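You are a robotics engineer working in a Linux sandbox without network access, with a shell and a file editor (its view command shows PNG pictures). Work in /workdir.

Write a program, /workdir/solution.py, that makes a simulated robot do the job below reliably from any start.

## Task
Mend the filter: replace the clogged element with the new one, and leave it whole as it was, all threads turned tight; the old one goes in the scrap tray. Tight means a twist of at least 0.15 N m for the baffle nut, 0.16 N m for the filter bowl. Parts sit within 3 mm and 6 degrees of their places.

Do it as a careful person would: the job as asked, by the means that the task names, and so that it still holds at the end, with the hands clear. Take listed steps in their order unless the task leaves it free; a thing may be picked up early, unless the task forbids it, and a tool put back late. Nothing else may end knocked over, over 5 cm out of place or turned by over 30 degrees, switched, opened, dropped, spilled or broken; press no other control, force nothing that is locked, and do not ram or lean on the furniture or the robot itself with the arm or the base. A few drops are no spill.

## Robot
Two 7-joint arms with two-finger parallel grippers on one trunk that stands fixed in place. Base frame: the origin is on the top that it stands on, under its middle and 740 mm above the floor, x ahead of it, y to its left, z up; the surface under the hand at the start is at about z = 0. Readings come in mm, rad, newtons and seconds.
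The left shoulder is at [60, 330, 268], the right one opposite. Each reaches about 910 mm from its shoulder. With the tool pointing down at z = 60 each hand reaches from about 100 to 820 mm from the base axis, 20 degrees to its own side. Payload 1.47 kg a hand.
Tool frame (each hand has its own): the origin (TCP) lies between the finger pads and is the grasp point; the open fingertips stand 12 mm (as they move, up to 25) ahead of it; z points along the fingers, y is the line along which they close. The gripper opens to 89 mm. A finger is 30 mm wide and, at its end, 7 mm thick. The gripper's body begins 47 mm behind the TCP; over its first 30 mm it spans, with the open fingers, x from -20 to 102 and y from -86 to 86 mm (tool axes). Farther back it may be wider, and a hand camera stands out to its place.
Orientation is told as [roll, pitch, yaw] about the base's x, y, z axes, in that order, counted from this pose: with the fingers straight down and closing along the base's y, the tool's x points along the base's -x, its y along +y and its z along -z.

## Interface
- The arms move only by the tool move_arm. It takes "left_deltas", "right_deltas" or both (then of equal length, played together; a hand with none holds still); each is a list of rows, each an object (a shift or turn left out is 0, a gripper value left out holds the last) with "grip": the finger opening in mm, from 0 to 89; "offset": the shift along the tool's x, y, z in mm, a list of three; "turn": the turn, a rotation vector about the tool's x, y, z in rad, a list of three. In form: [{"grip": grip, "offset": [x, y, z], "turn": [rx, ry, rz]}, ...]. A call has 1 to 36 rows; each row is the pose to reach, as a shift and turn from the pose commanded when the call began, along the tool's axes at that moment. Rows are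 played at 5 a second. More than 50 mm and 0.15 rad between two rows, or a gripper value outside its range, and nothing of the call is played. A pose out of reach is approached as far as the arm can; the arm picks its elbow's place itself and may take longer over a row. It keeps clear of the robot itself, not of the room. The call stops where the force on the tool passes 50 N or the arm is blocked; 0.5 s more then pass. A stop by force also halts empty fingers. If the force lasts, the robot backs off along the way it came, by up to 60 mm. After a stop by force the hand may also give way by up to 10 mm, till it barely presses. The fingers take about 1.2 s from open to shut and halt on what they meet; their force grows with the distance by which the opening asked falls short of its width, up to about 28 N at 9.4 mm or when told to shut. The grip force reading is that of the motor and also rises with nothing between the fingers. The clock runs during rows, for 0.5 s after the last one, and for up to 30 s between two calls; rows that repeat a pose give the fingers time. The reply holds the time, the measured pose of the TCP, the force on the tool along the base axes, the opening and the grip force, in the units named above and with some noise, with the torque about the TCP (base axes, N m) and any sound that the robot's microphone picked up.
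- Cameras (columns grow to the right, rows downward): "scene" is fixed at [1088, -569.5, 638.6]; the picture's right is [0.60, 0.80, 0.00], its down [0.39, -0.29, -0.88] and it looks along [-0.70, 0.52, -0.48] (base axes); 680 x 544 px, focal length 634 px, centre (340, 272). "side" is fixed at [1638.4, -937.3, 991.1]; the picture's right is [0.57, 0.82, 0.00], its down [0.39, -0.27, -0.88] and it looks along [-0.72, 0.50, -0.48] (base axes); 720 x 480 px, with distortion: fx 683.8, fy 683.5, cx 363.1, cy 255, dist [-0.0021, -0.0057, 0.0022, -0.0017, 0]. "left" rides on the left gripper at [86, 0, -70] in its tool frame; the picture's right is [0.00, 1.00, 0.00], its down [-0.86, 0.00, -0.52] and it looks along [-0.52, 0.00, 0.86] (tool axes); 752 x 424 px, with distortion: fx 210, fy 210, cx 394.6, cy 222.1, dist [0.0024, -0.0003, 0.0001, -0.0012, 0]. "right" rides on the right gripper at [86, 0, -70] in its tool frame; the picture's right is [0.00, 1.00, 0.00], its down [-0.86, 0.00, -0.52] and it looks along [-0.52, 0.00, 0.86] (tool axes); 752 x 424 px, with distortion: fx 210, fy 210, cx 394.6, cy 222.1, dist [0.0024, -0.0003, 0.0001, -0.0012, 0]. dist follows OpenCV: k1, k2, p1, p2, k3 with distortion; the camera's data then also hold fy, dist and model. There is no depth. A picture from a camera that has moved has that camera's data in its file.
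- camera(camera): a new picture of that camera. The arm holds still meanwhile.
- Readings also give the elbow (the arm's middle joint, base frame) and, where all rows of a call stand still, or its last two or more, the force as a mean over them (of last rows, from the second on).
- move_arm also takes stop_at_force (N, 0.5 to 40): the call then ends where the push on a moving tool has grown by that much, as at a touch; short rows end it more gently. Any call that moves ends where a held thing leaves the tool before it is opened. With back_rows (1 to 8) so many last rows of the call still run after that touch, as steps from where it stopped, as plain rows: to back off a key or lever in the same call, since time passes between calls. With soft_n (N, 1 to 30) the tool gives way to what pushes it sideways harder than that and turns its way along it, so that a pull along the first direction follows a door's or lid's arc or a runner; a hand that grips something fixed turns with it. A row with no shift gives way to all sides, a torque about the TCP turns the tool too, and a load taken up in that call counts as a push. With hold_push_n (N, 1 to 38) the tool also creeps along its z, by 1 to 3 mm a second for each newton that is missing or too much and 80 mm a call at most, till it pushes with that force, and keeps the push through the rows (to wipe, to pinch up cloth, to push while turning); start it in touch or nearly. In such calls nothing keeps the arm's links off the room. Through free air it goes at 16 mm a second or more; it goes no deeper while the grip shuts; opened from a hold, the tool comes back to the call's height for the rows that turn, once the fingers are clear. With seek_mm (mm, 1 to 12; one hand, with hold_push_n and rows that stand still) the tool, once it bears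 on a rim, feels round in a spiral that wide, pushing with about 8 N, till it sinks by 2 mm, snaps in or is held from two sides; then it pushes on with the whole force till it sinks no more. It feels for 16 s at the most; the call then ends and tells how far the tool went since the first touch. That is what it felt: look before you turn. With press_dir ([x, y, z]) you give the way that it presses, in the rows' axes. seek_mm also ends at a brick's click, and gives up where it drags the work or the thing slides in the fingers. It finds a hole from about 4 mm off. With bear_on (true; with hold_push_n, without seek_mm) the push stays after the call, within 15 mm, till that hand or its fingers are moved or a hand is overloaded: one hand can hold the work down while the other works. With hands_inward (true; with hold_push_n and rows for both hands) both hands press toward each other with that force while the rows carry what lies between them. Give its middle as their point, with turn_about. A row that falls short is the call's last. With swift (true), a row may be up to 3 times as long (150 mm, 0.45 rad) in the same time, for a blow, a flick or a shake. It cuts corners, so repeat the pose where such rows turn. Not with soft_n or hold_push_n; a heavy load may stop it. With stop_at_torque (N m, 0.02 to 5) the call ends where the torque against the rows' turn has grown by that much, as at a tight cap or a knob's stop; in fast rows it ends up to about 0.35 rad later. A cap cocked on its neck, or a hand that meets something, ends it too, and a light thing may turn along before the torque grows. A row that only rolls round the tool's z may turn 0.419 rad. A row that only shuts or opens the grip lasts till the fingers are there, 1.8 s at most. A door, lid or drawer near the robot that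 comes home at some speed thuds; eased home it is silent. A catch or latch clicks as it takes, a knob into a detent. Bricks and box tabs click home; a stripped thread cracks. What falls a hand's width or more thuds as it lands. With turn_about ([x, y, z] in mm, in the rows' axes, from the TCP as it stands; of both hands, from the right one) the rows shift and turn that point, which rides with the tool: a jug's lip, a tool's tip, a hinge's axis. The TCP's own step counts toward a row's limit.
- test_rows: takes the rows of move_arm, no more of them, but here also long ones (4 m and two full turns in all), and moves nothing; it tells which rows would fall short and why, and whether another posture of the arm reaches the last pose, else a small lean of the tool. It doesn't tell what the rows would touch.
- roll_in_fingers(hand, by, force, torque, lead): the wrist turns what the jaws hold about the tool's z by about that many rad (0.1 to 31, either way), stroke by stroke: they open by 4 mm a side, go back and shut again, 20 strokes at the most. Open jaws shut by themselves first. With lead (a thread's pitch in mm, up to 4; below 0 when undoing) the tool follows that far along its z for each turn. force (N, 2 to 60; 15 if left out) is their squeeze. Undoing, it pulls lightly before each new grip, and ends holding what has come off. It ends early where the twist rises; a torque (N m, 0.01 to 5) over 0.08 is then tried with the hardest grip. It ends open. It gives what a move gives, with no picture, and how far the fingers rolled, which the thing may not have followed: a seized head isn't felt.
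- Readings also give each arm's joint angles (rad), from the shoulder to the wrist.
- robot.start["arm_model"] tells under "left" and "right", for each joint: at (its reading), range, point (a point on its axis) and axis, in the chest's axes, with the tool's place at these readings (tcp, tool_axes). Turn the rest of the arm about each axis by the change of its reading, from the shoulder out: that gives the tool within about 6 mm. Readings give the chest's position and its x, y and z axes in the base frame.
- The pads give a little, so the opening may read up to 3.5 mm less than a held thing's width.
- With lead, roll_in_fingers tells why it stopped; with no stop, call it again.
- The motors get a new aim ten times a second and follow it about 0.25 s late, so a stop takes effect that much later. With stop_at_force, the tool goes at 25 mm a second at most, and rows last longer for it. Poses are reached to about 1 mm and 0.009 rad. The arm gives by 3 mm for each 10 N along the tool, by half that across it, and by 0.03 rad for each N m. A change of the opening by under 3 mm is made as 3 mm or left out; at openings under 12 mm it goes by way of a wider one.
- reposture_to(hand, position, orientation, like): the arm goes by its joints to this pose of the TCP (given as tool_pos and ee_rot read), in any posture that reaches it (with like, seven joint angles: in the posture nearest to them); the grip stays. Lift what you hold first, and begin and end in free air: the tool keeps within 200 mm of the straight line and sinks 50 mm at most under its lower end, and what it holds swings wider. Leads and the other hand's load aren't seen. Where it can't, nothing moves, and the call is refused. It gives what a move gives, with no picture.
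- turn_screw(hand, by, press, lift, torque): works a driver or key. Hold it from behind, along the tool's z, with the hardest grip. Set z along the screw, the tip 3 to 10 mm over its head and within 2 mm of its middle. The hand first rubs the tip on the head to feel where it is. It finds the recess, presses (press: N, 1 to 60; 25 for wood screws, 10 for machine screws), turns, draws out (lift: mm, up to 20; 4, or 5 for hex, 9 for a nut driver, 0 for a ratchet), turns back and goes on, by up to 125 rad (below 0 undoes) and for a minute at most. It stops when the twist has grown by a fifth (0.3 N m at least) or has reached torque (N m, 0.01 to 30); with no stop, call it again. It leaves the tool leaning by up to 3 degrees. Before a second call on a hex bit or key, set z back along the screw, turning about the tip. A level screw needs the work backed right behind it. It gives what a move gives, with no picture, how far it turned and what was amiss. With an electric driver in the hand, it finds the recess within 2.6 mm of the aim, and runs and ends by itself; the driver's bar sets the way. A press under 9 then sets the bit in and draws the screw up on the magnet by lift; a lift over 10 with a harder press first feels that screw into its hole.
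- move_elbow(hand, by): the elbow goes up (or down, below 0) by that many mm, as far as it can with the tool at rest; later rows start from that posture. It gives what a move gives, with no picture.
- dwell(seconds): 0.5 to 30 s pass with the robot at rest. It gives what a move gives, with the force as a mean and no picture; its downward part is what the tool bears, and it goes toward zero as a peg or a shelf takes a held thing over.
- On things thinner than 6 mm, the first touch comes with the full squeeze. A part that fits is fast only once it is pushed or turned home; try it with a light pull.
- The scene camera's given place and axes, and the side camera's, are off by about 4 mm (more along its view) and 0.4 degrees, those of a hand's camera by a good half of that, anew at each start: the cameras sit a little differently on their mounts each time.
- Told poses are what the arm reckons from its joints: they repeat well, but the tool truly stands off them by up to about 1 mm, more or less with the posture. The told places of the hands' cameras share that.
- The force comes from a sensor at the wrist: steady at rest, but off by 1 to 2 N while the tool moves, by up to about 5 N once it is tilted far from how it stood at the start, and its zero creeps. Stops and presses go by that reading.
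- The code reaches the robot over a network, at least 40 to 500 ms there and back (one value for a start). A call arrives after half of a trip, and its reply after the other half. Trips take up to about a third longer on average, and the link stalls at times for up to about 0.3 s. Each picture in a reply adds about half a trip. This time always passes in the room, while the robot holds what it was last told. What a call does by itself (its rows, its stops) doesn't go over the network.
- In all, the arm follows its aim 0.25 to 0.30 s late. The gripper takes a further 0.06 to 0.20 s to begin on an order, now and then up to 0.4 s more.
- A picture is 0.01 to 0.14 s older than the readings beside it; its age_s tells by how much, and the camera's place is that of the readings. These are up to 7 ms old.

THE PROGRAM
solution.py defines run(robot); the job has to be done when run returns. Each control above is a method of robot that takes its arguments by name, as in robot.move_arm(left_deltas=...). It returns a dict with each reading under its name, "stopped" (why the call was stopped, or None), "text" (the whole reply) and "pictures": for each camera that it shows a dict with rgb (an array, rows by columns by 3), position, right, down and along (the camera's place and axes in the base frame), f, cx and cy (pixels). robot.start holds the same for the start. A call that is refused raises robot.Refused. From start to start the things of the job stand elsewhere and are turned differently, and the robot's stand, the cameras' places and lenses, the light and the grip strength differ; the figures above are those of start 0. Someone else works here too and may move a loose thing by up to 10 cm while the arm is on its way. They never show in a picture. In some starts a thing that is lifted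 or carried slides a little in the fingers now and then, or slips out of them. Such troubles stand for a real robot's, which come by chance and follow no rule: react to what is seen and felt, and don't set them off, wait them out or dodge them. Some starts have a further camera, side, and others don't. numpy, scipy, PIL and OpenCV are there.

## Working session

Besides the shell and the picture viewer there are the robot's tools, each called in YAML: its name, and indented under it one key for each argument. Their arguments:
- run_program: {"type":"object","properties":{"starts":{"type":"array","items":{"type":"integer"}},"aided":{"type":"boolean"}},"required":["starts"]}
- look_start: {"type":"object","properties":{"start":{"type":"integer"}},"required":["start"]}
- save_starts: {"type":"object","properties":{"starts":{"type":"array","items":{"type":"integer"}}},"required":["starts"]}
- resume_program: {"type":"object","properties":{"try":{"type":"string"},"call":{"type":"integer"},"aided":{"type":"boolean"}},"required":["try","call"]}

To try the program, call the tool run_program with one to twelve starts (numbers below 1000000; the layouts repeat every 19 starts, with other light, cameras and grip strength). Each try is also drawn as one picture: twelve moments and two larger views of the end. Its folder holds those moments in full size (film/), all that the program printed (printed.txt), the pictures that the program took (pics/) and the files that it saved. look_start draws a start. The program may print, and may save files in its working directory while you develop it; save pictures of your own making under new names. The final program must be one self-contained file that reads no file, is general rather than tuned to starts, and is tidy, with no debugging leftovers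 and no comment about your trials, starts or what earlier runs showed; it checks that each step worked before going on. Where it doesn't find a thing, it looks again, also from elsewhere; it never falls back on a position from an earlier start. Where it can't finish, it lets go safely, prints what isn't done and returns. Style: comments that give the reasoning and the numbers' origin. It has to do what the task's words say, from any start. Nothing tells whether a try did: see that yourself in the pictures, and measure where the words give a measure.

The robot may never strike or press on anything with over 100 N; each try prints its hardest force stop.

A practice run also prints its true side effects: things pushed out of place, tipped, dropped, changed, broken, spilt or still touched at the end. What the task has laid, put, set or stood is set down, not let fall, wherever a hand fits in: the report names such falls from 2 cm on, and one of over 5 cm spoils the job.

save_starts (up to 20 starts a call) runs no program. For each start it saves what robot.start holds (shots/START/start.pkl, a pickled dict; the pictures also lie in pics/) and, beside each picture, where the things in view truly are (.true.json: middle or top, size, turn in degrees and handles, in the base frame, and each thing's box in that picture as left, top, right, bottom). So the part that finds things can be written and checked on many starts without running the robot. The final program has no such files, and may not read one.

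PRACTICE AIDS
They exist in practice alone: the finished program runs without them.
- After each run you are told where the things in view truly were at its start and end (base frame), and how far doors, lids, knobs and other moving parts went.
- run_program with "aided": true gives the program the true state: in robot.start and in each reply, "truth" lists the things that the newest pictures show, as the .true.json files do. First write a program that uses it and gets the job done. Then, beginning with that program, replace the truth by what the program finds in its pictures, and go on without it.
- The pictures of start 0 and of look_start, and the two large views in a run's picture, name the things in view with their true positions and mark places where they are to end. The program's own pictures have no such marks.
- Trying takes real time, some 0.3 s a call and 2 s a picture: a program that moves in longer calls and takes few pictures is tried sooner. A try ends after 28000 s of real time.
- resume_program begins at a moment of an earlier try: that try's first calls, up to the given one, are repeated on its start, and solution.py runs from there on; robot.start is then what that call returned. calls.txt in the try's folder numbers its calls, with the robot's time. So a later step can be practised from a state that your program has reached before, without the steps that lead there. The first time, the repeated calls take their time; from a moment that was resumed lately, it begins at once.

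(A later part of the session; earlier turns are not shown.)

View /workdir/dev/a.png

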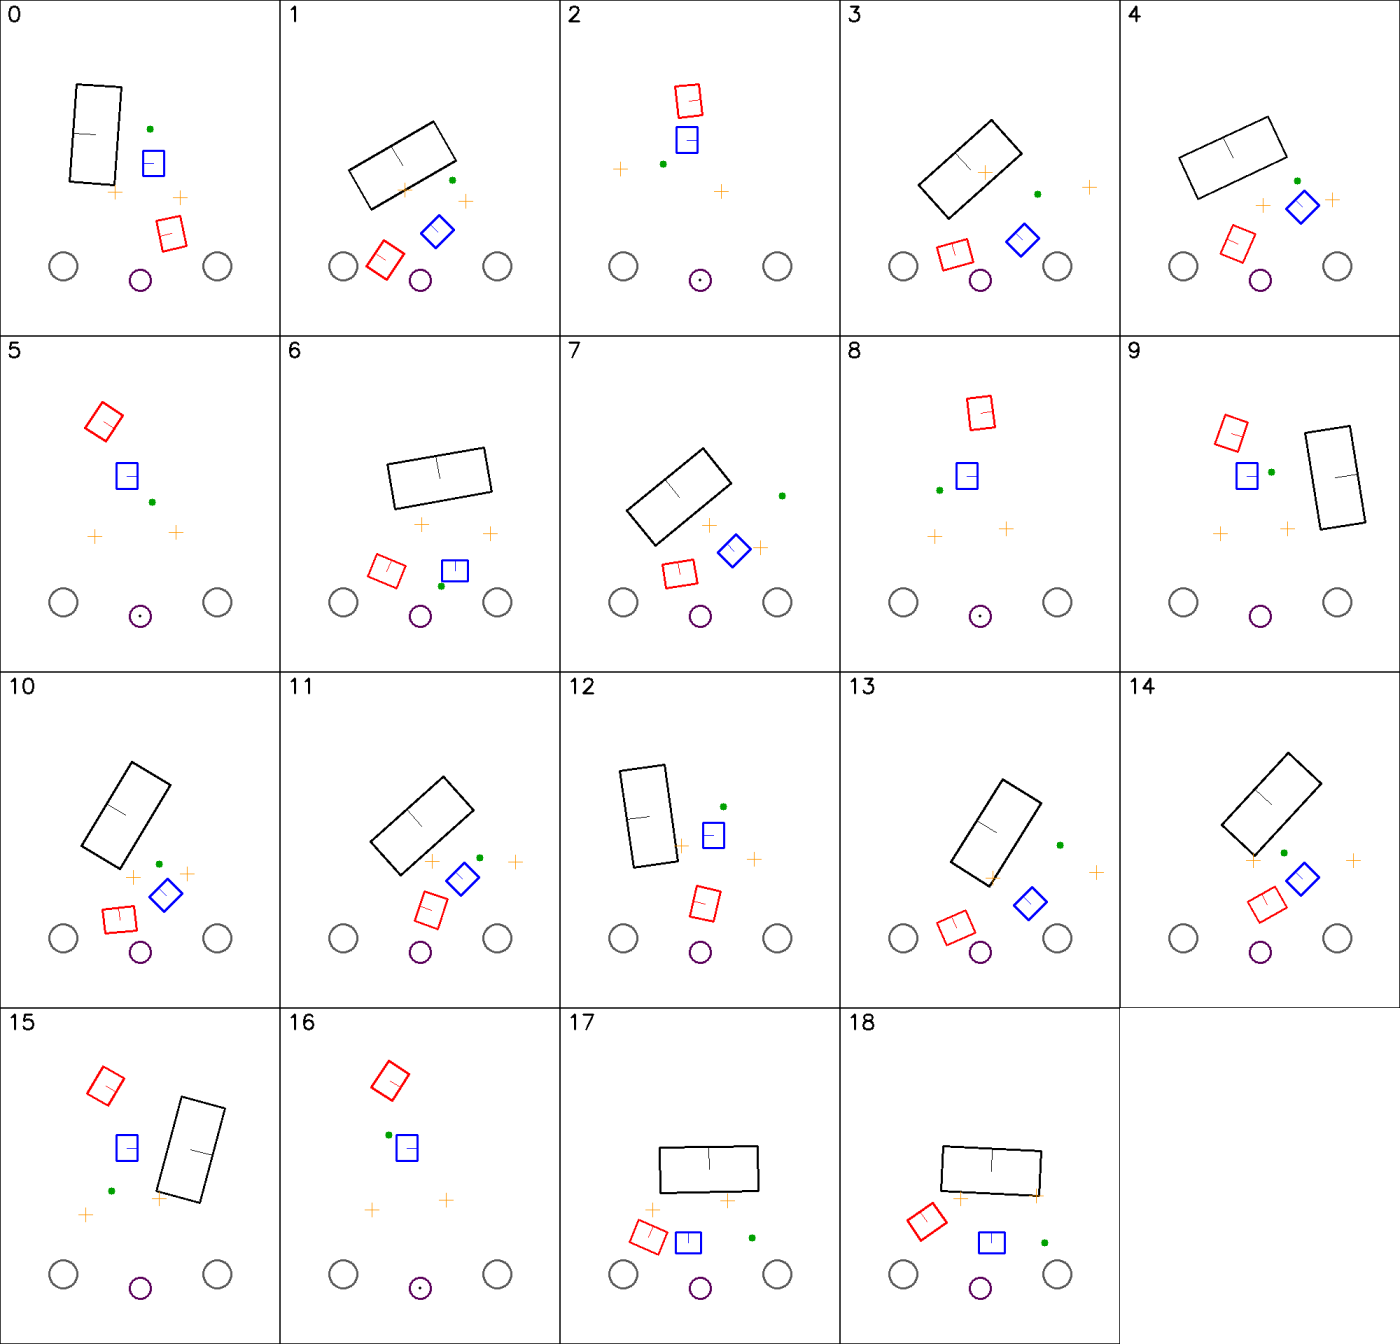

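View /workdir/dev/b.png

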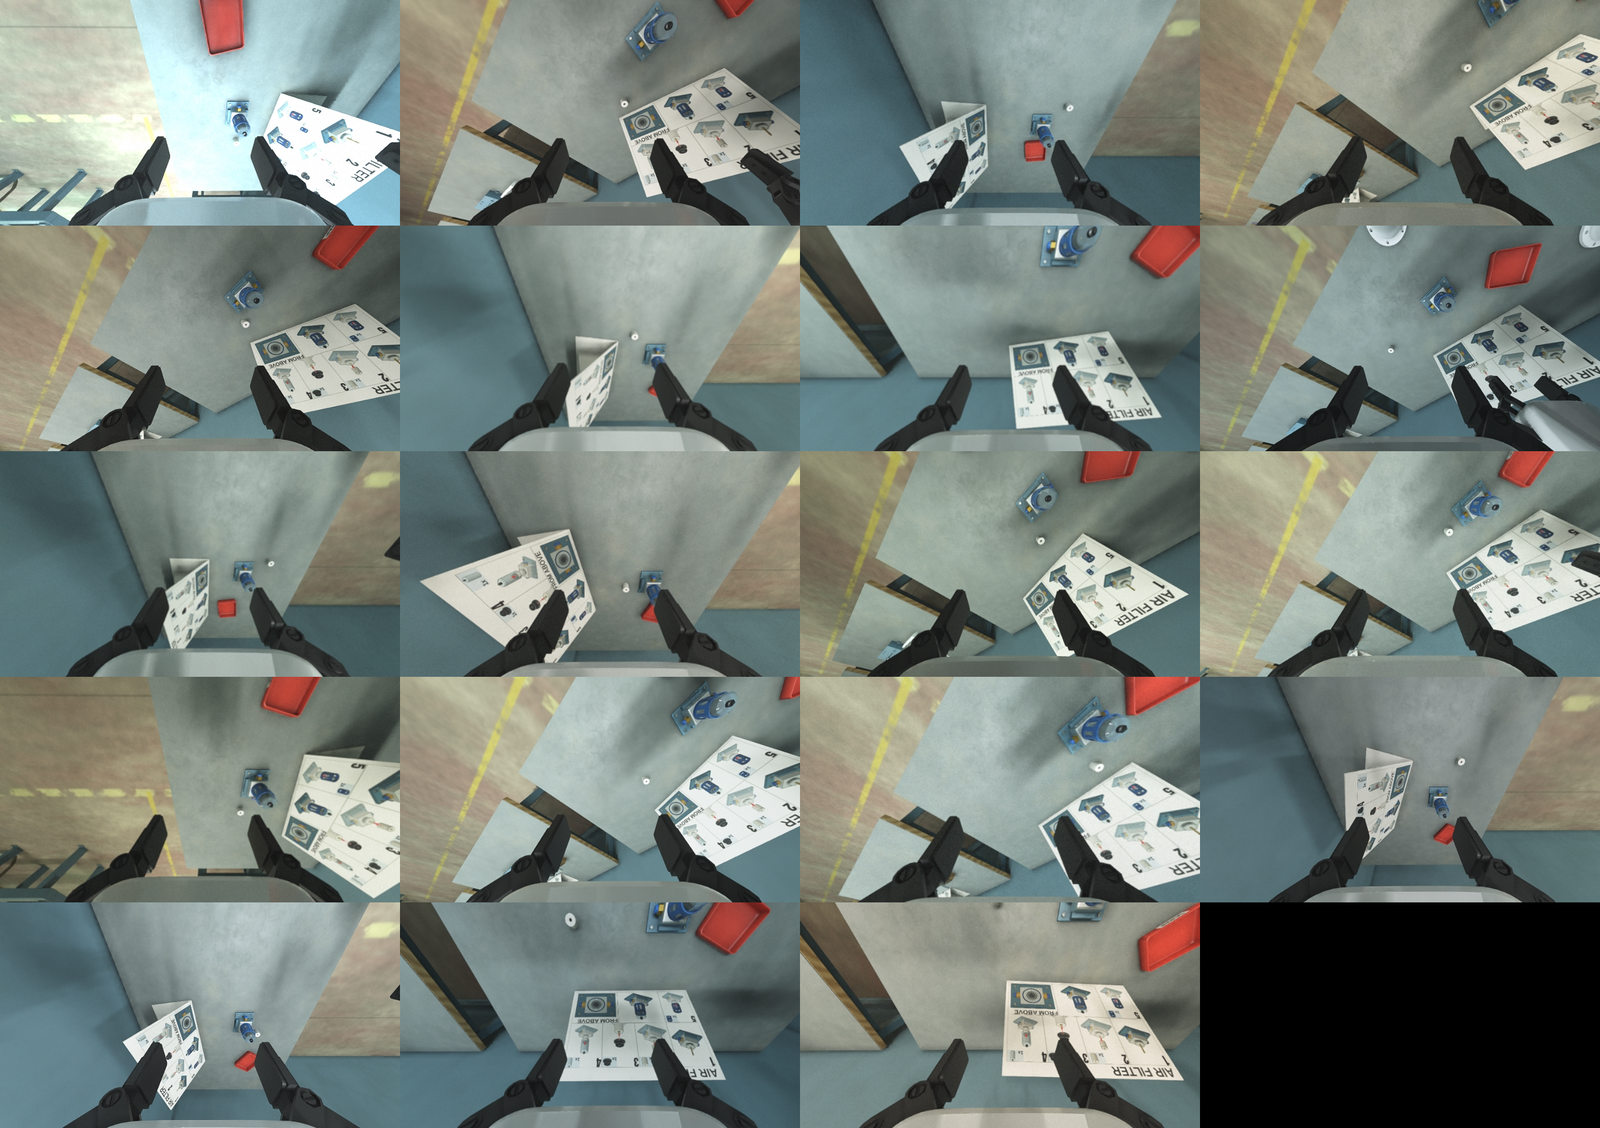

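```bash
cd /workdir; cat > dev/lib0.py <<'E'
import numpy as np, time, pickle, cv2
from scipy.spatial.transform import Rotation as Rot
np.set_printoptions(suppress=True, precision=2, linewidth=200)
R0=np.diag([-1.,1,-1])
def rot_of(rpy): return Rot.from_euler('xyz',rpy).as_matrix()@R0
def down(yaw): return rot_of([0,0,yaw])
class Arm:
    def __init__(s,robot,h): s.r=robot;s.h=h;s.last=robot.start
    @property
    def p(s): return np.array(s.last[s.h+'_tool_pos'])
    @property
    def R(s): return rot_of(s.last[s.h+'_ee_rot'])
    def log(s,tag,r,full=False):
        s.last=r;h=s.h
        print(f"{tag:12s} t={r['time_s']} p={r[h+'_tool_pos']} r={r[h+'_ee_rot']} F={r[h+'_force']} T={r[h+'_wrist_torque']} w={r[h+'_width']} g={r[h+'_grip_force']} stop={r['stopped']} pics={list(r.get('pictures',{}))}")
        extra=[l for l in r['text'].split('\n') if not l.startswith(('left_','right_','chest','time_s'))]
        if extra: print('      ',extra)
        if full: print(r['text'], list(r))
        return r
    def rows(s,p,R=None,grip=None,step=35,hold=1):
        R=s.R if R is None else R
        d=s.R.T@(np.array(p,float)-s.p); rv=Rot.from_matrix(s.R.T@R).as_rotvec()
        n=int(max(1,np.ceil(np.linalg.norm(d)/step),np.ceil(np.linalg.norm(rv)/.14)))
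        rows=[dict(offset=list(map(float,d*k/n)),turn=list(map(float,rv*k/n))) for k in list(range(1,n+1))+[n]*hold]
        if grip is not None:
            for r in rows:r['grip']=grip
        return rows
    def go(s,p,R=None,grip=None,step=35,hold=1,tag='go',**k):
        return s.log(tag,s.r.move_arm(**{s.h+'_deltas':s.rows(p,R,grip,step,hold)},**k))
    def grip(s,g,n=3):
        return s.log('grip',s.r.move_arm(**{s.h+'_deltas':[dict(grip=g)]*n}))
    def cam(s,name,c=None):
        r=s.r.camera(camera=c or s.h); s.last=r
        for k,p in r['pictures'].items():
            pickle.dump({a:p[a] for a in p},open(f'{name}_{k}.pkl','wb'))
        return r
def things(r): return {t['name']:t for t in r['truth']} if isinstance(r['truth'],list) else r['truth']
E
cat dev/lib0.py > solution.py; cat >> solution.py <<'E'
def run(robot):
    print(robot.start['truth'])
    print([a for a in dir(robot) if not a.startswith('_')])
    a=Arm(robot,'right')
    c=np.array([500,-57.])
    t=time.time()
    r=a.go([*c,230],down(0)); print(time.time()-t); print(r['text'],list(r), type(r['pictures']))
    a.cam('a0')
    a.go([*c,180],down(0)); a.cam('a1')
    print(robot.test_rows(right_deltas=[dict(offset=[-600,0,0])]))
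    a.go([*c,118],down(0)); a.cam('a2')
    a.grip(0); a.cam('a3')
    a.go([*c,140],down(0),step=10)
    a.go([*c,240],down(0),step=20); a.cam('a4')
    a.go([430,-220,240],down(0))
    a.go([430,-220,80],down(0))
    a.go([430,-220,60],down(0),step=3,stop_at_force=4); a.cam('a5')
    a.grip(80)
    a.go([430,-220,200],down(0))
    a.go([*c,200],down(0)); a.cam('a6')
    a.go([*c,125],down(0)); a.cam('a7')
    a.grip(0)
    a.log('roll',robot.roll_in_fingers(hand='right',by=-3.14,force=30,lead=-2),True)
    a.cam('a8')
E
```

```text
(no output)
```

run_program:
  starts: [0]
  aided: true

```text
start 0: the program crashed; ended at 3 s after 2 calls; force stops 0; side effects: none; picture: runs/002_start0/film.png
truly, at the start (base frame, mm): new element middle [647.0, -44.0, 17.0], turned 54.0 degrees; baffle nut middle [500.0, -57.0, 103.0], turned 0.0 degrees; filter bowl middle [500.0, -57.0, 101.0], turned 0.0 degrees; bowl guard middle [500.0, -57.0, 82.0], turned 0.0 degrees; clogged element middle [500.0, -57.0, 79.0], turned 0.0 degrees; filter scrap top [199.0, -135.0, 4.0], turned 12.0 degrees; leaflet middle [623.0, 190.0, 133.0], turned -4.0 degrees; scrap tray middle [199.0, -135.0, 15.0], turned 12.0 degrees
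truly, at the end (base frame, mm): new element middle [647.0, -44.0, 17.0], turned 54.0 degrees; baffle nut middle [500.0, -57.0, 103.0], turned 0.0 degrees; filter bowl middle [500.0, -57.0, 101.0], turned 0.0 degrees; bowl guard middle [500.0, -57.0, 82.0], turned 0.0 degrees; clogged element middle [500.0, -57.0, 79.0], turned 0.0 degrees; filter scrap top [199.0, -135.0, 4.0], turned 12.0 degrees; leaflet middle [623.0, 190.0, 133.0], turned -4.0 degrees; scrap tray middle [199.0, -135.0, 15.0], turned 12.0 degrees
.0, 190.0, 133.0], 'size': [420.0, 193.0, 265.0], 'yaw': -4.0, 'tilt': 0, 'foot_top_z': [0.0, 265.0]}, {'name': 'scrap tray', 'centre': [199.0, -135.0, 15.0], 'size': [140.0, 110.0, 30.0], 'yaw': 12.0, 'tilt': 0, 'foot_top_z': [0.0, 30.0]}]
['Refused', 'start']
go           t=2.5 p=[500.2, -57.1, 229.5] r=[0.0, 0.0, 0.0] F=[-0.2, 0.1, 0.1] T=[-0.01, -0.03, 0.01] w=88.7 g=0.1 stop=None pics=[]
       ["right joints allow a turn about the tool's z of: [6.283, -0.349]"]
1.3142974376678467
time_s: 2.5
left_tool_pos: [376.4, 107.5, 339.2]
left_ee_rot: [0.0, 0.0, 0.0]
left_force: [-0.1, 0.0, 0.0]
left_wrist_torque: [0.0, -0.01, 0.0]
left_width: 88.7
left_grip_force: 0.1
left_joint angles: [0.876, -0.319, -0.22, 2.039, -0.07, 1.415, -2.464]
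left_elbow: [41.1, 371.1, 561.9]
right_tool_pos: [500.2, -57.1, 229.5]
right_ee_rot: [0.0, 0.0, 0.0]
right_force: [-0.2, 0.1, 0.1]
right_wrist_torque: [-0.01, -0.03, 0.01]
right_width: 88.7
right_grip_force: 0.1
right_joint angles: [1.068, 0.185, -0.553, 1.843, 0.106, 1.143, -2.663]
right_elbow: [131.0, -258.0, 547.9]
right joints allow a turn about the tool's z of: [6.283, -0.349]
chest position: [-0.0, 0.1, 268.2]
chest axes: [[1.0, 0.0, 0.0], [0.0, 1.0, 0.0], [0.0, 0.0, 1.0]] ['stopped', 'text', 'time_s', 'left_tool_pos', 'left_ee_rot', 'left_force', 'left_wrist_torque', 'left_width', 'left_grip_force', 'left_joint angles', 'left_elbow', 'right_tool_pos', 'right_ee_rot', 'right_force', 'right_wrist_torque', 'right_width', 'right_grip_force', 'right_joint angles', 'right_elbow', "right joints allow a turn about the tool's z of", 'chest position', 'chest axes', 'truth', 'pictures'] <class 'dict'>
Traceback (most recent call last):
  File "solution.py", line 46, in run
    a.go([*c,180],down(0)); a.cam('a1')
    ~~~~^^^^^^^^^^^^^^^^^^
  File "solution.py", line 29, in go
    return s.log(tag,s.r.move_arm(**{s.h+'_deltas':s.rows(p,R,grip,step,hold)},**k))
                                                   ~~~~~~^^^^^^^^^^^^^^^^^^^^
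  File "solution.py", line 22, in rows
    d=s.R.T@(np.array(p,float)-s.p); rv=Rot.from_matrix(s.R.T@R).as_rotvec()
      ^^^
  File "solution.py", line 12, in R
    def R(s): return rot_of(s.last[s.h+'_ee_rot'])
                            ~~~~~~^^^^^^^^^^^^^^^
KeyError: 'right_ee_rot'
```

```bash
cd /workdir; sed -i 's/r=s.r.camera(camera=c or s.h); s.last=r/r=s.r.camera(camera=c or s.h)/' dev/lib0.py
cat dev/lib0.py > solution.py; cat >> solution.py <<'E'
def run(robot):
    a=Arm(robot,'right')
    c=np.array([500,-57.])
    r=a.go([*c,230],down(0))
    r=a.cam('a0'); print(list(r), r['text'])
    Y=down(-1.57)
    a.go([*c,230],Y); a.cam('a0b')
    a.go([*c,180],Y); a.cam('a1')
    print(robot.test_rows(right_deltas=[dict(offset=[0,-600,0])]))
    a.go([*c,118],Y); a.cam('a2')
    a.grip(0); a.cam('a3')
    a.go([*c,140],Y,step=10)
    a.go([*c,240],Y,step=20); a.cam('a4')
    a.go([430,-220,240],Y)
    a.go([430,-220,80],Y)
    a.go([430,-220,60],Y,step=3,stop_at_force=4); a.cam('a5')
    a.grip(80)
    a.go([430,-220,200],Y)
    a.go([*c,200],Y); a.cam('a6')
    a.go([*c,125],Y); a.cam('a7')
    a.grip(0)
    a.log('roll',robot.roll_in_fingers(hand='right',by=-3.14,force=30,lead=-2))
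    a.cam('a8')
E
```

```text
(no output)
```

run_program:
  starts: [0]
  aided: true

```text
start 0: the program ran to its end; ended at 61 s after 27 calls; force stops 0; side effects: none; picture: runs/003_start0/film.png
truly, at the start (base frame, mm): new element middle [647.0, -44.0, 17.0], turned 54.0 degrees; baffle nut middle [500.0, -57.0, 103.0], turned 0.0 degrees; filter bowl middle [500.0, -57.0, 101.0], turned 0.0 degrees; bowl guard middle [500.0, -57.0, 82.0], turned 0.0 degrees; clogged element middle [500.0, -57.0, 79.0], turned 0.0 degrees; filter scrap top [199.0, -135.0, 4.0], turned 12.0 degrees; leaflet middle [623.0, 190.0, 133.0], turned -4.0 degrees; scrap tray middle [199.0, -135.0, 15.0], turned 12.0 degrees
truly, at the end (base frame, mm): new element middle [647.0, -44.0, 17.0], turned 54.0 degrees; baffle nut middle [500.0, -57.0, 103.0], turned 0.0 degrees; filter bowl middle [500.0, -57.0, 102.0], turned -180.0 degrees; bowl guard middle [430.0, -220.0, 32.0], turned 0.0 degrees; clogged element middle [500.0, -57.0, 79.0], turned 0.0 degrees; filter scrap top [199.0, -135.0, 4.0], turned 12.0 degrees; leaflet middle [623.0, 190.0, 133.0], turned -4.0 degrees; scrap tray middle [199.0, -135.0, 15.0], turned 12.0 degrees
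z of: [4.712, -1.92]", 'heard: pop']
go           t=15.8 p=[499.6, -57.0, 240.1] r=[0.0, -0.002, -1.578] F=[0.1, 0.0, -0.2] T=[-0.01, 0.03, -0.01] w=54.4 g=26.9 stop=None pics=[]
       ["right joints allow a turn about the tool's z of: [4.712, -1.92]"]
go           t=18.2 p=[430.4, -220.4, 239.4] r=[0.003, 0.003, -1.565] F=[-0.2, -0.1, -0.4] T=[0.03, -0.04, 0.0] w=54.4 g=26.9 stop=None pics=[]
       ["right joints allow a turn about the tool's z of: [4.363, -2.618]"]
go           t=20.1 p=[429.3, -219.9, 79.7] r=[0.002, 0.002, -1.569] F=[-0.5, 0.3, 0.0] T=[-0.03, -0.06, 0.01] w=54.4 g=27.1 stop=None pics=[]
       ["right joints allow a turn about the tool's z of: [4.189, -1.745]"]
go           t=22.1 p=[430.8, -219.8, 68.4] r=[0.002, 0.002, -1.567] F=[-0.3, 0.0, 0.6] T=[0.01, 0.0, 0.01] w=54.4 g=27.6 stop=stopped in row 6 (right hand): the force on the tool changed by as much as was asked; the commanded pose now lies on the row's line, as far along as the tool got pics=[]
       ["right joints allow a turn about the tool's z of: [5.061, -1.745]", "stopped in row 6 (right hand): the force on the tool changed by as much as was asked; the commanded pose now lies on the row's line, as far along as the tool got"]
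grip         t=24.1 p=[430.9, -219.8, 68.3] r=[0.002, 0.002, -1.567] F=[0.0, 0.1, 0.0] T=[0.0, 0.0, 0.0] w=80.5 g=0.1 stop=None pics=[]
       ["right joints allow a turn about the tool's z of: [5.061, -1.745]"]
go           t=25.9 p=[429.9, -220.6, 199.6] r=[-0.002, -0.004, -1.576] F=[0.3, -0.7, -0.5] T=[0.07, 0.03, 0.0] w=80.5 g=0.1 stop=None pics=[]
       ["right joints allow a turn about the tool's z of: [4.363, -2.618]"]
go           t=28.0 p=[499.6, -55.6, 200.3] r=[-0.002, -0.002, -1.568] F=[0.0, 0.0, 0.0] T=[0.01, -0.01, 0.0] w=80.5 g=0.0 stop=None pics=[]
       ["right joints allow a turn about the tool's z of: [4.712, -1.92]"]
go           t=30.0 p=[500.2, -57.3, 125.3] r=[-0.002, -0.002, -1.568] F=[-0.1, 0.0, 0.1] T=[-0.01, -0.01, 0.01] w=80.5 g=0.1 stop=None pics=[]
       ["right joints allow a turn about the tool's z of: [4.712, -1.92]"]
grip         t=32.5 p=[500.1, -57.6, 125.0] r=[0.0, 0.0, -1.568] F=[-0.3, -0.3, 0.1] T=[0.03, -0.03, 0.0] w=46.8 g=27.4 stop=None pics=[]
       ["right joints allow a turn about the tool's z of: [4.712, -1.92]"]
roll         t=60.7 p=[500.1, -56.5, 126.0] r=[-0.003, -0.002, -0.537] F=[0.0, -0.1, 0.0] T=[0.02, -0.01, 0.0] w=69.7 g=0.1 stop=None pics=[]
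       ['fingers rolled: -3.142', 'strokes: 3']
```

```bash
cd /workdir; ls runs/003_start0 runs/003_start0/pics; head -22 runs/003_start0/printed.txt | cut -c1-500; cat runs/003_start0/calls.txt | cut -c1-150 | head -8
cat > dev/mosaic.py <<'E'
import sys, cv2, numpy as np
# usage: mosaic.py out cols scale [crop x0,y0,x1,y1|-] files...
out,cols,sc,crop=sys.argv[1],int(sys.argv[2]),float(sys.argv[3]),sys.argv[4]
ims=[]
for f in sys.argv[5:]:
    im=cv2.imread(f)
    if crop!='-':
        x0,y0,x1,y1=map(int,crop.split(','));im=im[y0:y1,x0:x1]
    im=cv2.resize(im,None,fx=sc,fy=sc,interpolation=cv2.INTER_CUBIC if sc>1 else cv2.INTER_AREA)
    p=f.split('/')
    cv2.putText(im,(p[1] if len(p)>2 else '')+' '+p[-1][:-4],(4,14),0,.45,(0,255,255),1)
    ims.append(im)
h=max(i.shape[0] for i in ims);w=max(i.shape[1] for i in ims)
W=np.zeros((h*-(-len(ims)//cols),w*cols,3),np.uint8)
for k,i in enumerate(ims): W[k//cols*h:k//cols*h+i.shape[0],k%cols*w:k%cols*w+i.shape[1]]=i
cv2.imwrite(out,W)
E
python3 dev/mosaic.py dev/a.png 3 1.3 195,40,595,400 $(ls runs/003_start0/pics/*right.png | tail -9)
```

```text
runs/003_start0:
a0_right.pkl
a0b_right.pkl
a1_right.pkl
a2_right.pkl
a3_right.pkl
a4_right.pkl
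a5_right.pkl
a6_right.pkl
a7_right.pkl
a8_right.pkl
calls.txt
film
film.png
pics
printed.txt
solution.py

runs/003_start0/pics:
000_left.json
000_left.png
000_right.json
000_right.png
000_scene.json
000_scene.png
000_side.json
000_side.png
002_right.json
002_right.png
005_right.json
005_right.png
007_right.json
007_right.png
010_right.json
010_right.png
013_right.json
013_right.png
016_right.json
016_right.png
021_right.json
021_right.png
026_right.json
026_right.png
029_right.json
029_right.png
033_right.json
033_right.png
go           t=2.3 p=[500.1, -57.2, 229.9] r=[0.0, 0.0, 0.0] F=[0.1, 0.2, 0.3] T=[-0.03, 0.01, 0.0] w=88.7 g=0.1 stop=None pics=[]
       ["right joints allow a turn about the tool's z of: [6.283, -0.349]"]
['stopped', 'text', 'taken', 'truth', 'pictures'] taken
go           t=5.9 p=[499.7, -56.4, 229.9] r=[0.0, 0.001, -1.569] F=[-0.2, 0.1, 0.0] T=[-0.02, -0.02, 0.01] w=88.7 g=0.2 stop=None pics=[]
       ["right joints allow a turn about the tool's z of: [4.712, -1.92]"]
go           t=7.6 p=[499.8, -57.4, 179.8] r=[0.0, 0.001, -1.569] F=[0.0, 0.1, 0.2] T=[0.0, -0.01, 0.01] w=88.7 g=0.1 stop=None pics=[]
       ["right joints allow a turn about the tool's z of: [4.712, -1.92]"]
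{'stopped': None, 'text': "right hand would fall short: row 1 (row 1: the arm would meet the robot's body; short by 80.0 mm and 0.0 rad; another posture of the arm reaches the last pose)", 'right hand would fall short': "row 1 (row 1: the arm would meet the robot's body; short by 80.0 mm and 0.0 rad; another posture of the arm reaches the last pose)", 'truth': [{'name': 'new element', 'centre': [647.0, -44.0, 17.0], 'size': [27.0, 26.0, 34.0], 'yaw': 54.0, 'tilt': 0, 'foot_top_z': [0.0, 34.0]}, 
go           t=9.4 p=[500.0, -57.0, 118.3] r=[0.0, 0.001, -1.569] F=[0.1, 0.1, 0.1] T=[0.0, 0.01, 0.0] w=88.7 g=0.1 stop=None pics=[]
       ["right joints allow a turn about the tool's z of: [4.712, -1.92]"]
grip         t=11.8 p=[500.1, -57.0, 118.6] r=[0.0, 0.001, -1.569] F=[0.2, 0.1, 0.4] T=[-0.02, 0.02, 0.01] w=54.4 g=27.4 stop=None pics=[]
       ["right joints allow a turn about the tool's z of: [4.712, -1.92]"]
go           t=13.6 p=[500.4, -57.1, 139.5] r=[-0.003, -0.004, -1.569] F=[0.0, 0.1, -0.1] T=[-0.01, 0.01, 0.01] w=54.4 g=26.9 stop=None pics=[]
       ["right joints allow a turn about the tool's z of: [4.712, -1.92]", 'heard: pop']
go           t=15.8 p=[499.6, -57.0, 240.1] r=[0.0, -0.002, -1.578] F=[0.1, 0.0, -0.2] T=[-0.01, 0.03, -0.01] w=54.4 g=26.9 stop=None pics=[]
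       ["right joints allow a turn about the tool's z of: [4.712, -1.92]"]
go           t=18.2 p=[430.4, -220.4, 239.4] r=[0.003, 0.003, -1.565] F=[-0.2, -0.1, -0.4] T=[0.03, -0.04, 0.0] w=54.4 g=26.9 stop=None pics=[]
       ["right joints allow a turn about the tool's z of: [4.363, -2.618]"]
go           t=20.1 p=[429.3, -219.9, 79.7] r=[0.002, 0.002, -1.569] F=[-0.5, 0.3, 0.0] T=[-0.03, -0.06, 0.01] w=54.4 g=27.1 stop=None pics=[]
       ["right joints allow a turn about the tool's z of: [4.189, -1.745]"]
go           t=22.1 p=[430.8, -219.8, 68.4] r=[0.002, 0.002, -1.567] F=[-0.3, 0.0, 0.6] T=[0.01, 0.0, 0.01] w=54.4 g=27.6 stop=stopped in row 6 (right hand): the force on the tool changed by as much as was asked; the commanded pose now lies on the row's line, as far along as the tool got pics=[]
       ["right joints allow a turn about the tool's z of: [5.061, -1.745]", "stopped in row 6 (right hand): the force on the tool changed by as much as was asked; the commanded pose now lies on the row's line, as far along as the tool got"]
1 2.3 s move_arm
2 2.5 s camera
3 5.9 s move_arm
4 6.1 s camera
5 7.6 s move_arm
6 7.8 s camera
7 8.0 s test_rows
8 9.4 s move_arm
```

View /workdir/dev/a.png

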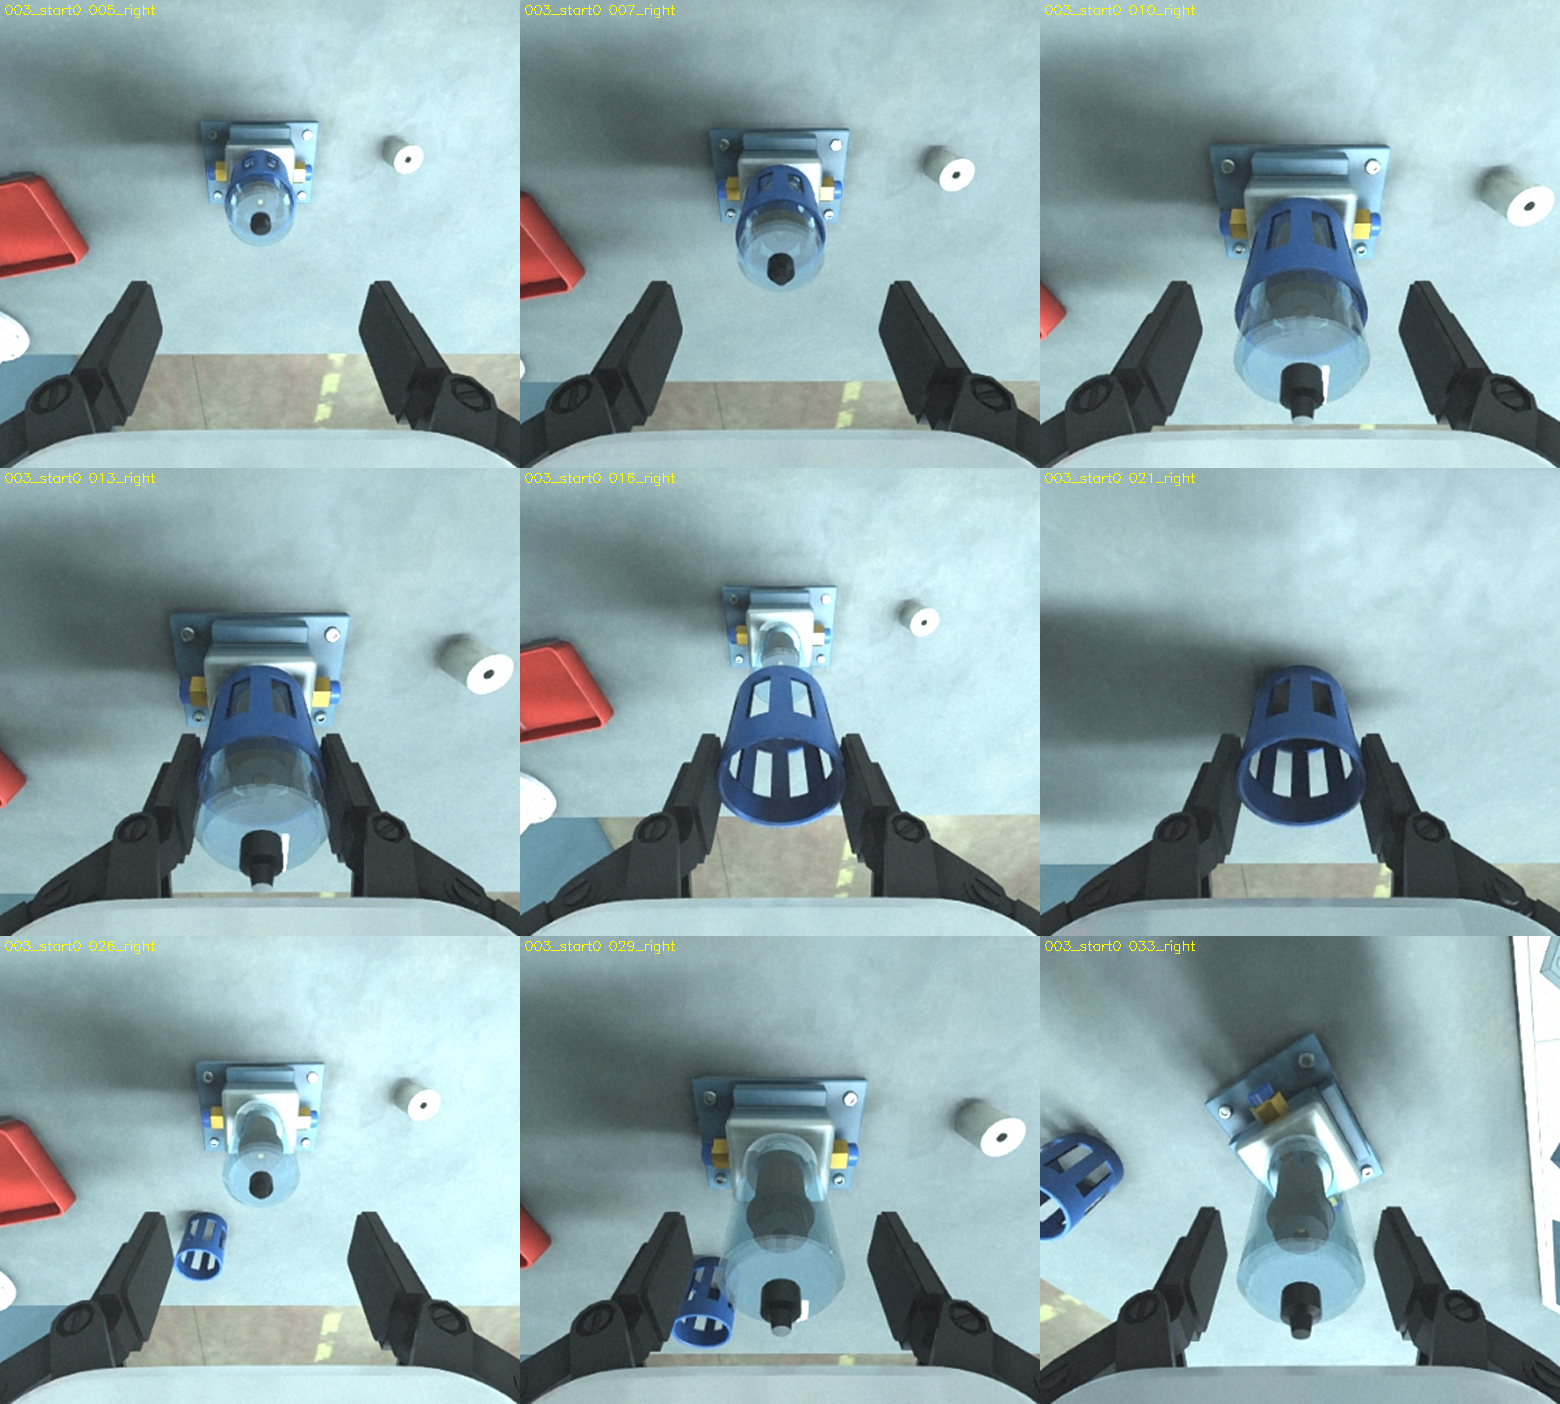

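```bash
cd /workdir; python3 - <<'E'
s=open('dev/lib0.py').read()
s=s.replace("if not l.startswith(('left_','right_','chest','time_s'))","if not l.startswith(('left_','right_','chest','time_s','left joints','right joints','stopped in'))")
s=s.replace("stop={r['stopped']} pics={list(r.get('pictures',{}))}","stop={(r['stopped'] or '')[:90]}")
s=s.replace("""        if extra: print('      ',extra)""","""        if extra: print('      ',extra)
        if getattr(s,'watch',None) and 'truth' in r:
            for t in r['truth']:
                if t['name'] in s.watch: print('         *',t['name'],t['centre'],t['yaw'],t['tilt'])""")
open('dev/lib0.py','w').write(s)
E
cat dev/lib0.py > solution.py; cat >> solution.py <<'E'
def run(robot):
    a=Arm(robot,'right')
    c=np.array([500,-57.])
    a.watch=['filter bowl']
    Y=down(-1.57)
    a.log('roll',robot.roll_in_fingers(hand='right',by=-25,force=30,lead=-2))
    a.cam('a8')
    p=a.p
    a.go(p+[0,0,10],step=5); 
    a.go([*c,220],step=20); a.cam('a9')
    a.go([550,-200,220],Y)
    a.go([550,-200,85],Y)
    a.go([550,-200,60],Y,step=3,stop_at_force=4); a.cam('a10')
    a.grip(80)
    a.go([550,-200,200],Y)
    a.watch=['baffle nut']
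    a.go([*c,200],Y); a.cam('a11')
    a.go([*c,150],Y); a.cam('a12')
    a.go([*c,124],Y,grip=50); a.cam('a13')
    a.grip(0); a.cam('a14')
E
```

```text
(no output)
```

resume_program:
  try: "003_start0"
  call: 26
  aided: true

```text
start 0: the program ran to its end; ended at 150 s after 19 calls; force stops 0; side effects: filter bowl is still touched; picture: runs/004_start0/film.png
truly, at the start (base frame, mm): new element middle [647.0, -44.0, 17.0], turned 54.0 degrees; baffle nut middle [500.0, -57.0, 103.0], turned 0.0 degrees; filter bowl middle [500.0, -57.0, 101.0], turned 0.0 degrees; bowl guard middle [500.0, -57.0, 82.0], turned 0.0 degrees; clogged element middle [500.0, -57.0, 79.0], turned 0.0 degrees; filter scrap top [199.0, -135.0, 4.0], turned 12.0 degrees; leaflet middle [623.0, 190.0, 133.0], turned -4.0 degrees; scrap tray middle [199.0, -135.0, 15.0], turned 12.0 degrees
truly, at the end (base frame, mm): new element middle [647.0, -44.0, 17.0], turned 54.0 degrees; baffle nut middle [500.0, -57.0, 103.0], turned 0.0 degrees; filter bowl middle [500.0, -57.0, 106.0], turned -141.0 degrees; bowl guard middle [430.0, -220.0, 32.0], turned 0.0 degrees; clogged element middle [500.0, -57.0, 79.0], turned 0.0 degrees; filter scrap top [199.0, -135.0, 4.0], turned 12.0 degrees; leaflet middle [623.0, 190.0, 133.0], turned -4.0 degrees; scrap tray middle [199.0, -135.0, 15.0], turned 12.0 degrees
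roll         t=126.3 p=[500.0, -56.4, 130.8] r=[0.003, -0.003, 0.169] F=[-0.3, 0.1, 0.1] T=[-0.01, -0.04, 0.0] w=69.7 g=0.1 stop=
       ['fingers rolled: -13.265', 'strokes: 5']
         * filter bowl [500.0, -57.0, 106.0] -141.0 0
go           t=128.2 p=[500.2, -56.3, 141.4] r=[0.003, -0.003, 0.169] F=[-0.3, 0.1, 0.0] T=[0.0, -0.04, 0.0] w=69.7 g=0.1 stop=
         * filter bowl [500.0, -57.0, 106.0] -141.0 0
go           t=129.9 p=[499.5, -57.1, 219.9] r=[0.003, -0.003, 0.169] F=[-0.3, 0.0, 0.3] T=[0.01, -0.04, 0.01] w=69.7 g=0.0 stop=
         * filter bowl [500.0, -57.0, 106.0] -141.0 0
go           t=133.7 p=[550.1, -200.1, 219.5] r=[0.002, 0.002, -1.571] F=[-0.3, 0.4, -0.1] T=[-0.06, -0.04, -0.01] w=69.7 g=0.1 stop=
         * filter bowl [500.0, -57.0, 106.0] -141.0 0
go           t=135.4 p=[549.9, -200.5, 85.5] r=[0.002, 0.001, -1.571] F=[-0.6, 0.3, 0.3] T=[-0.06, -0.1, 0.0] w=69.7 g=0.1 stop=
         * filter bowl [500.0, -57.0, 106.0] -141.0 0
go           t=138.2 p=[550.2, -200.0, 59.4] r=[-0.003, -0.007, -1.571] F=[-0.2, 0.4, 0.1] T=[-0.06, -0.02, 0.02] w=69.7 g=0.1 stop=
         * filter bowl [500.0, -57.0, 106.0] -141.0 0
grip         t=140.2 p=[550.3, -200.0, 59.7] r=[-0.004, -0.006, -1.569] F=[-0.1, 0.1, 0.1] T=[-0.01, -0.01, 0.01] w=80.5 g=0.0 stop=
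         * filter bowl [500.0, -57.0, 106.0] -141.0 0
go           t=142.1 p=[549.3, -200.9, 200.2] r=[-0.001, 0.0, -1.571] F=[-0.2, 0.2, 0.1] T=[-0.02, -0.03, 0.01] w=80.5 g=0.0 stop=
         * filter bowl [500.0, -57.0, 106.0] -141.0 0
go           t=144.1 p=[500.6, -56.0, 199.7] r=[-0.001, 0.0, -1.571] F=[0.0, 0.1, 0.1] T=[-0.02, -0.01, 0.0] w=80.5 g=0.0 stop=
         * baffle nut [500.0, -57.0, 103.0] 0.0 0
go           t=145.7 p=[499.5, -57.1, 149.8] r=[-0.001, 0.0, -1.571] F=[-0.1, 0.0, 0.2] T=[0.01, -0.02, 0.0] w=80.5 g=0.0 stop=
         * baffle nut [500.0, -57.0, 103.0] 0.0 0
go           t=147.2 p=[499.4, -57.3, 124.4] r=[-0.001, 0.0, -1.571] F=[-0.5, 0.1, 0.2] T=[-0.01, -0.08, 0.01] w=50.4 g=0.1 stop=
         * baffle nut [500.0, -57.0, 103.0] 0.0 0
grip         t=149.3 p=[499.9, -57.4, 124.9] r=[0.004, 0.005, -1.565] F=[-0.2, 0.1, 0.6] T=[-0.03, -0.03, -0.01] w=45.5 g=26.9 stop=
         * baffle nut [500.0, -57.0, 103.0] 0.0 0
```

```bash
cd /workdir; cat dev/lib0.py > solution.py; cat >> solution.py <<'E'
def run(robot):
    a=Arm(robot,'right')
    c=np.array([500,-57.])
    a.watch=['filter bowl']
    Y=down(-1.57)
    for k in range(3):
        r=a.log('roll',robot.roll_in_fingers(hand='right',by=-25,force=30,lead=-2))
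        if r['right_width']<50: break
    a.cam('a8')
    p=a.p
    a.go(p+[0,0,10],step=5); 
    a.go([*c,220],step=20); a.cam('a9')
    a.go([550,-200,220],Y)
    a.go([550,-200,85],Y)
    a.go([550,-200,60],Y,step=3,stop_at_force=4); a.cam('a10')
    a.grip(80)
    a.go([550,-200,200],Y)
    a.watch=['baffle nut']
    a.go([*c,200],Y); a.cam('a11')
    a.go([*c,150],Y); a.cam('a12')
    a.go([*c,124],Y,grip=50); a.cam('a13')
    a.grip(0); a.cam('a14')
E
```

```text
(no output)
```

resume_program:
  try: "004_start0"
  call: 27
  aided: true

```text
start 0: the program ran to its end; ended at 183 s after 19 calls; force stops 0; side effects: filter baffle is still touched; picture: runs/005_start0/film.png
truly, at the start (base frame, mm): new element middle [647.0, -44.0, 17.0], turned 54.0 degrees; baffle nut middle [500.0, -57.0, 103.0], turned 0.0 degrees; filter bowl middle [500.0, -57.0, 101.0], turned 0.0 degrees; bowl guard middle [500.0, -57.0, 82.0], turned 0.0 degrees; clogged element middle [500.0, -57.0, 79.0], turned 0.0 degrees; filter scrap top [199.0, -135.0, 4.0], turned 12.0 degrees; leaflet middle [623.0, 190.0, 133.0], turned -4.0 degrees; scrap tray middle [199.0, -135.0, 15.0], turned 12.0 degrees
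truly, at the end (base frame, mm): new element middle [647.0, -44.0, 17.0], turned 54.0 degrees; baffle nut middle [500.0, -57.0, 103.0], turned 0.0 degrees; filter bowl middle [549.0, -201.0, 51.0], turned 119.0 degrees; bowl guard middle [430.0, -220.0, 32.0], turned 0.0 degrees; clogged element middle [500.0, -57.0, 79.0], turned 0.0 degrees; filter scrap top [199.0, -135.0, 4.0], turned 12.0 degrees; leaflet middle [623.0, 190.0, 133.0], turned -4.0 degrees; scrap tray middle [199.0, -135.0, 15.0], turned 12.0 degrees
roll         t=160.1 p=[500.3, -56.7, 138.0] r=[0.005, 0.002, 0.166] F=[0.0, 0.0, -0.6] T=[-0.01, 0.0, 0.01] w=46.4 g=27.2 stop=it has come off its thread and is still held
       ['fingers rolled: -6.283', 'strokes: 3', 'stopped: it has come off its thread and is still held']
         * filter bowl [501.0, -57.0, 113.0] -141.0 0
go           t=161.7 p=[500.1, -56.4, 147.7] r=[0.005, 0.002, 0.166] F=[-0.4, 0.4, -0.8] T=[-0.06, -0.06, 0.01] w=46.4 g=27.4 stop=
         * filter bowl [500.0, -57.0, 123.0] -141.0 0
go           t=163.4 p=[500.0, -57.1, 220.6] r=[0.005, 0.002, 0.166] F=[-0.2, 0.2, -0.6] T=[-0.04, -0.03, 0.0] w=46.4 g=27.4 stop=
         * filter bowl [500.0, -58.0, 196.0] -141.0 0
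go           t=167.3 p=[550.9, -200.1, 219.2] r=[0.0, 0.0, -1.564] F=[-0.3, 0.2, -0.6] T=[-0.03, -0.04, 0.01] w=46.4 g=27.9 stop=
         * filter bowl [551.0, -201.0, 195.0] 120.0 0
go           t=169.1 p=[549.4, -200.3, 84.8] r=[0.0, 0.002, -1.571] F=[-0.2, -0.2, -0.4] T=[0.03, -0.04, 0.01] w=46.4 g=27.1 stop=
         * filter bowl [549.0, -201.0, 60.0] 119.0 0
go           t=171.0 p=[549.7, -199.7, 75.6] r=[0.0, 0.002, -1.571] F=[-0.4, 0.0, 0.6] T=[-0.01, -0.04, 0.01] w=46.4 g=27.2 stop=stopped in row 6 (right hand): the force on the tool changed by as much as was asked; the 
         * filter bowl [549.0, -201.0, 51.0] 119.0 0
grip         t=173.2 p=[549.7, -199.7, 75.5] r=[0.0, 0.002, -1.571] F=[-0.3, 0.1, 0.3] T=[-0.01, -0.05, 0.01] w=80.5 g=0.1 stop=
         * filter bowl [549.0, -201.0, 51.0] 119.0 0
go           t=174.9 p=[549.8, -199.7, 199.9] r=[0.0, -0.005, -1.571] F=[-0.3, 0.1, 0.0] T=[-0.02, -0.05, 0.0] w=80.5 g=0.2 stop=
         * filter bowl [549.0, -201.0, 51.0] 119.0 0
go           t=176.9 p=[499.9, -56.9, 200.0] r=[0.003, 0.0, -1.571] F=[-0.3, 0.1, 0.1] T=[0.01, -0.04, 0.0] w=80.5 g=0.0 stop=
         * baffle nut [500.0, -57.0, 103.0] 0.0 0
go           t=178.5 p=[500.3, -57.3, 150.3] r=[-0.005, 0.0, -1.571] F=[-0.4, 0.1, -0.3] T=[-0.01, -0.08, 0.0] w=80.5 g=0.0 stop=
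         * baffle nut [500.0, -57.0, 103.0] 0.0 0
go           t=179.9 p=[500.1, -57.1, 124.1] r=[-0.002, 0.002, -1.569] F=[-0.1, 0.2, 0.0] T=[-0.04, -0.02, 0.0] w=50.4 g=0.1 stop=
         * baffle nut [500.0, -57.0, 103.0] 0.0 0
grip         t=182.2 p=[500.3, -57.1, 124.6] r=[-0.002, 0.002, -1.571] F=[-0.1, 0.0, 0.5] T=[-0.03, -0.07, 0.02] w=24.8 g=28.3 stop=
         * baffle nut [500.0, -57.0, 103.0] 0.0 0
```

```bash
cd /workdir; tail -3 runs/005_start0/calls.txt; python3 dev/mosaic.py dev/a.png 3 1.7 255,80,535,380 $(ls runs/005_start0/pics/*right.png | tail -6)
```

```text
44 180.1 s camera
45 182.2 s move_arm
46 182.4 s camera
```

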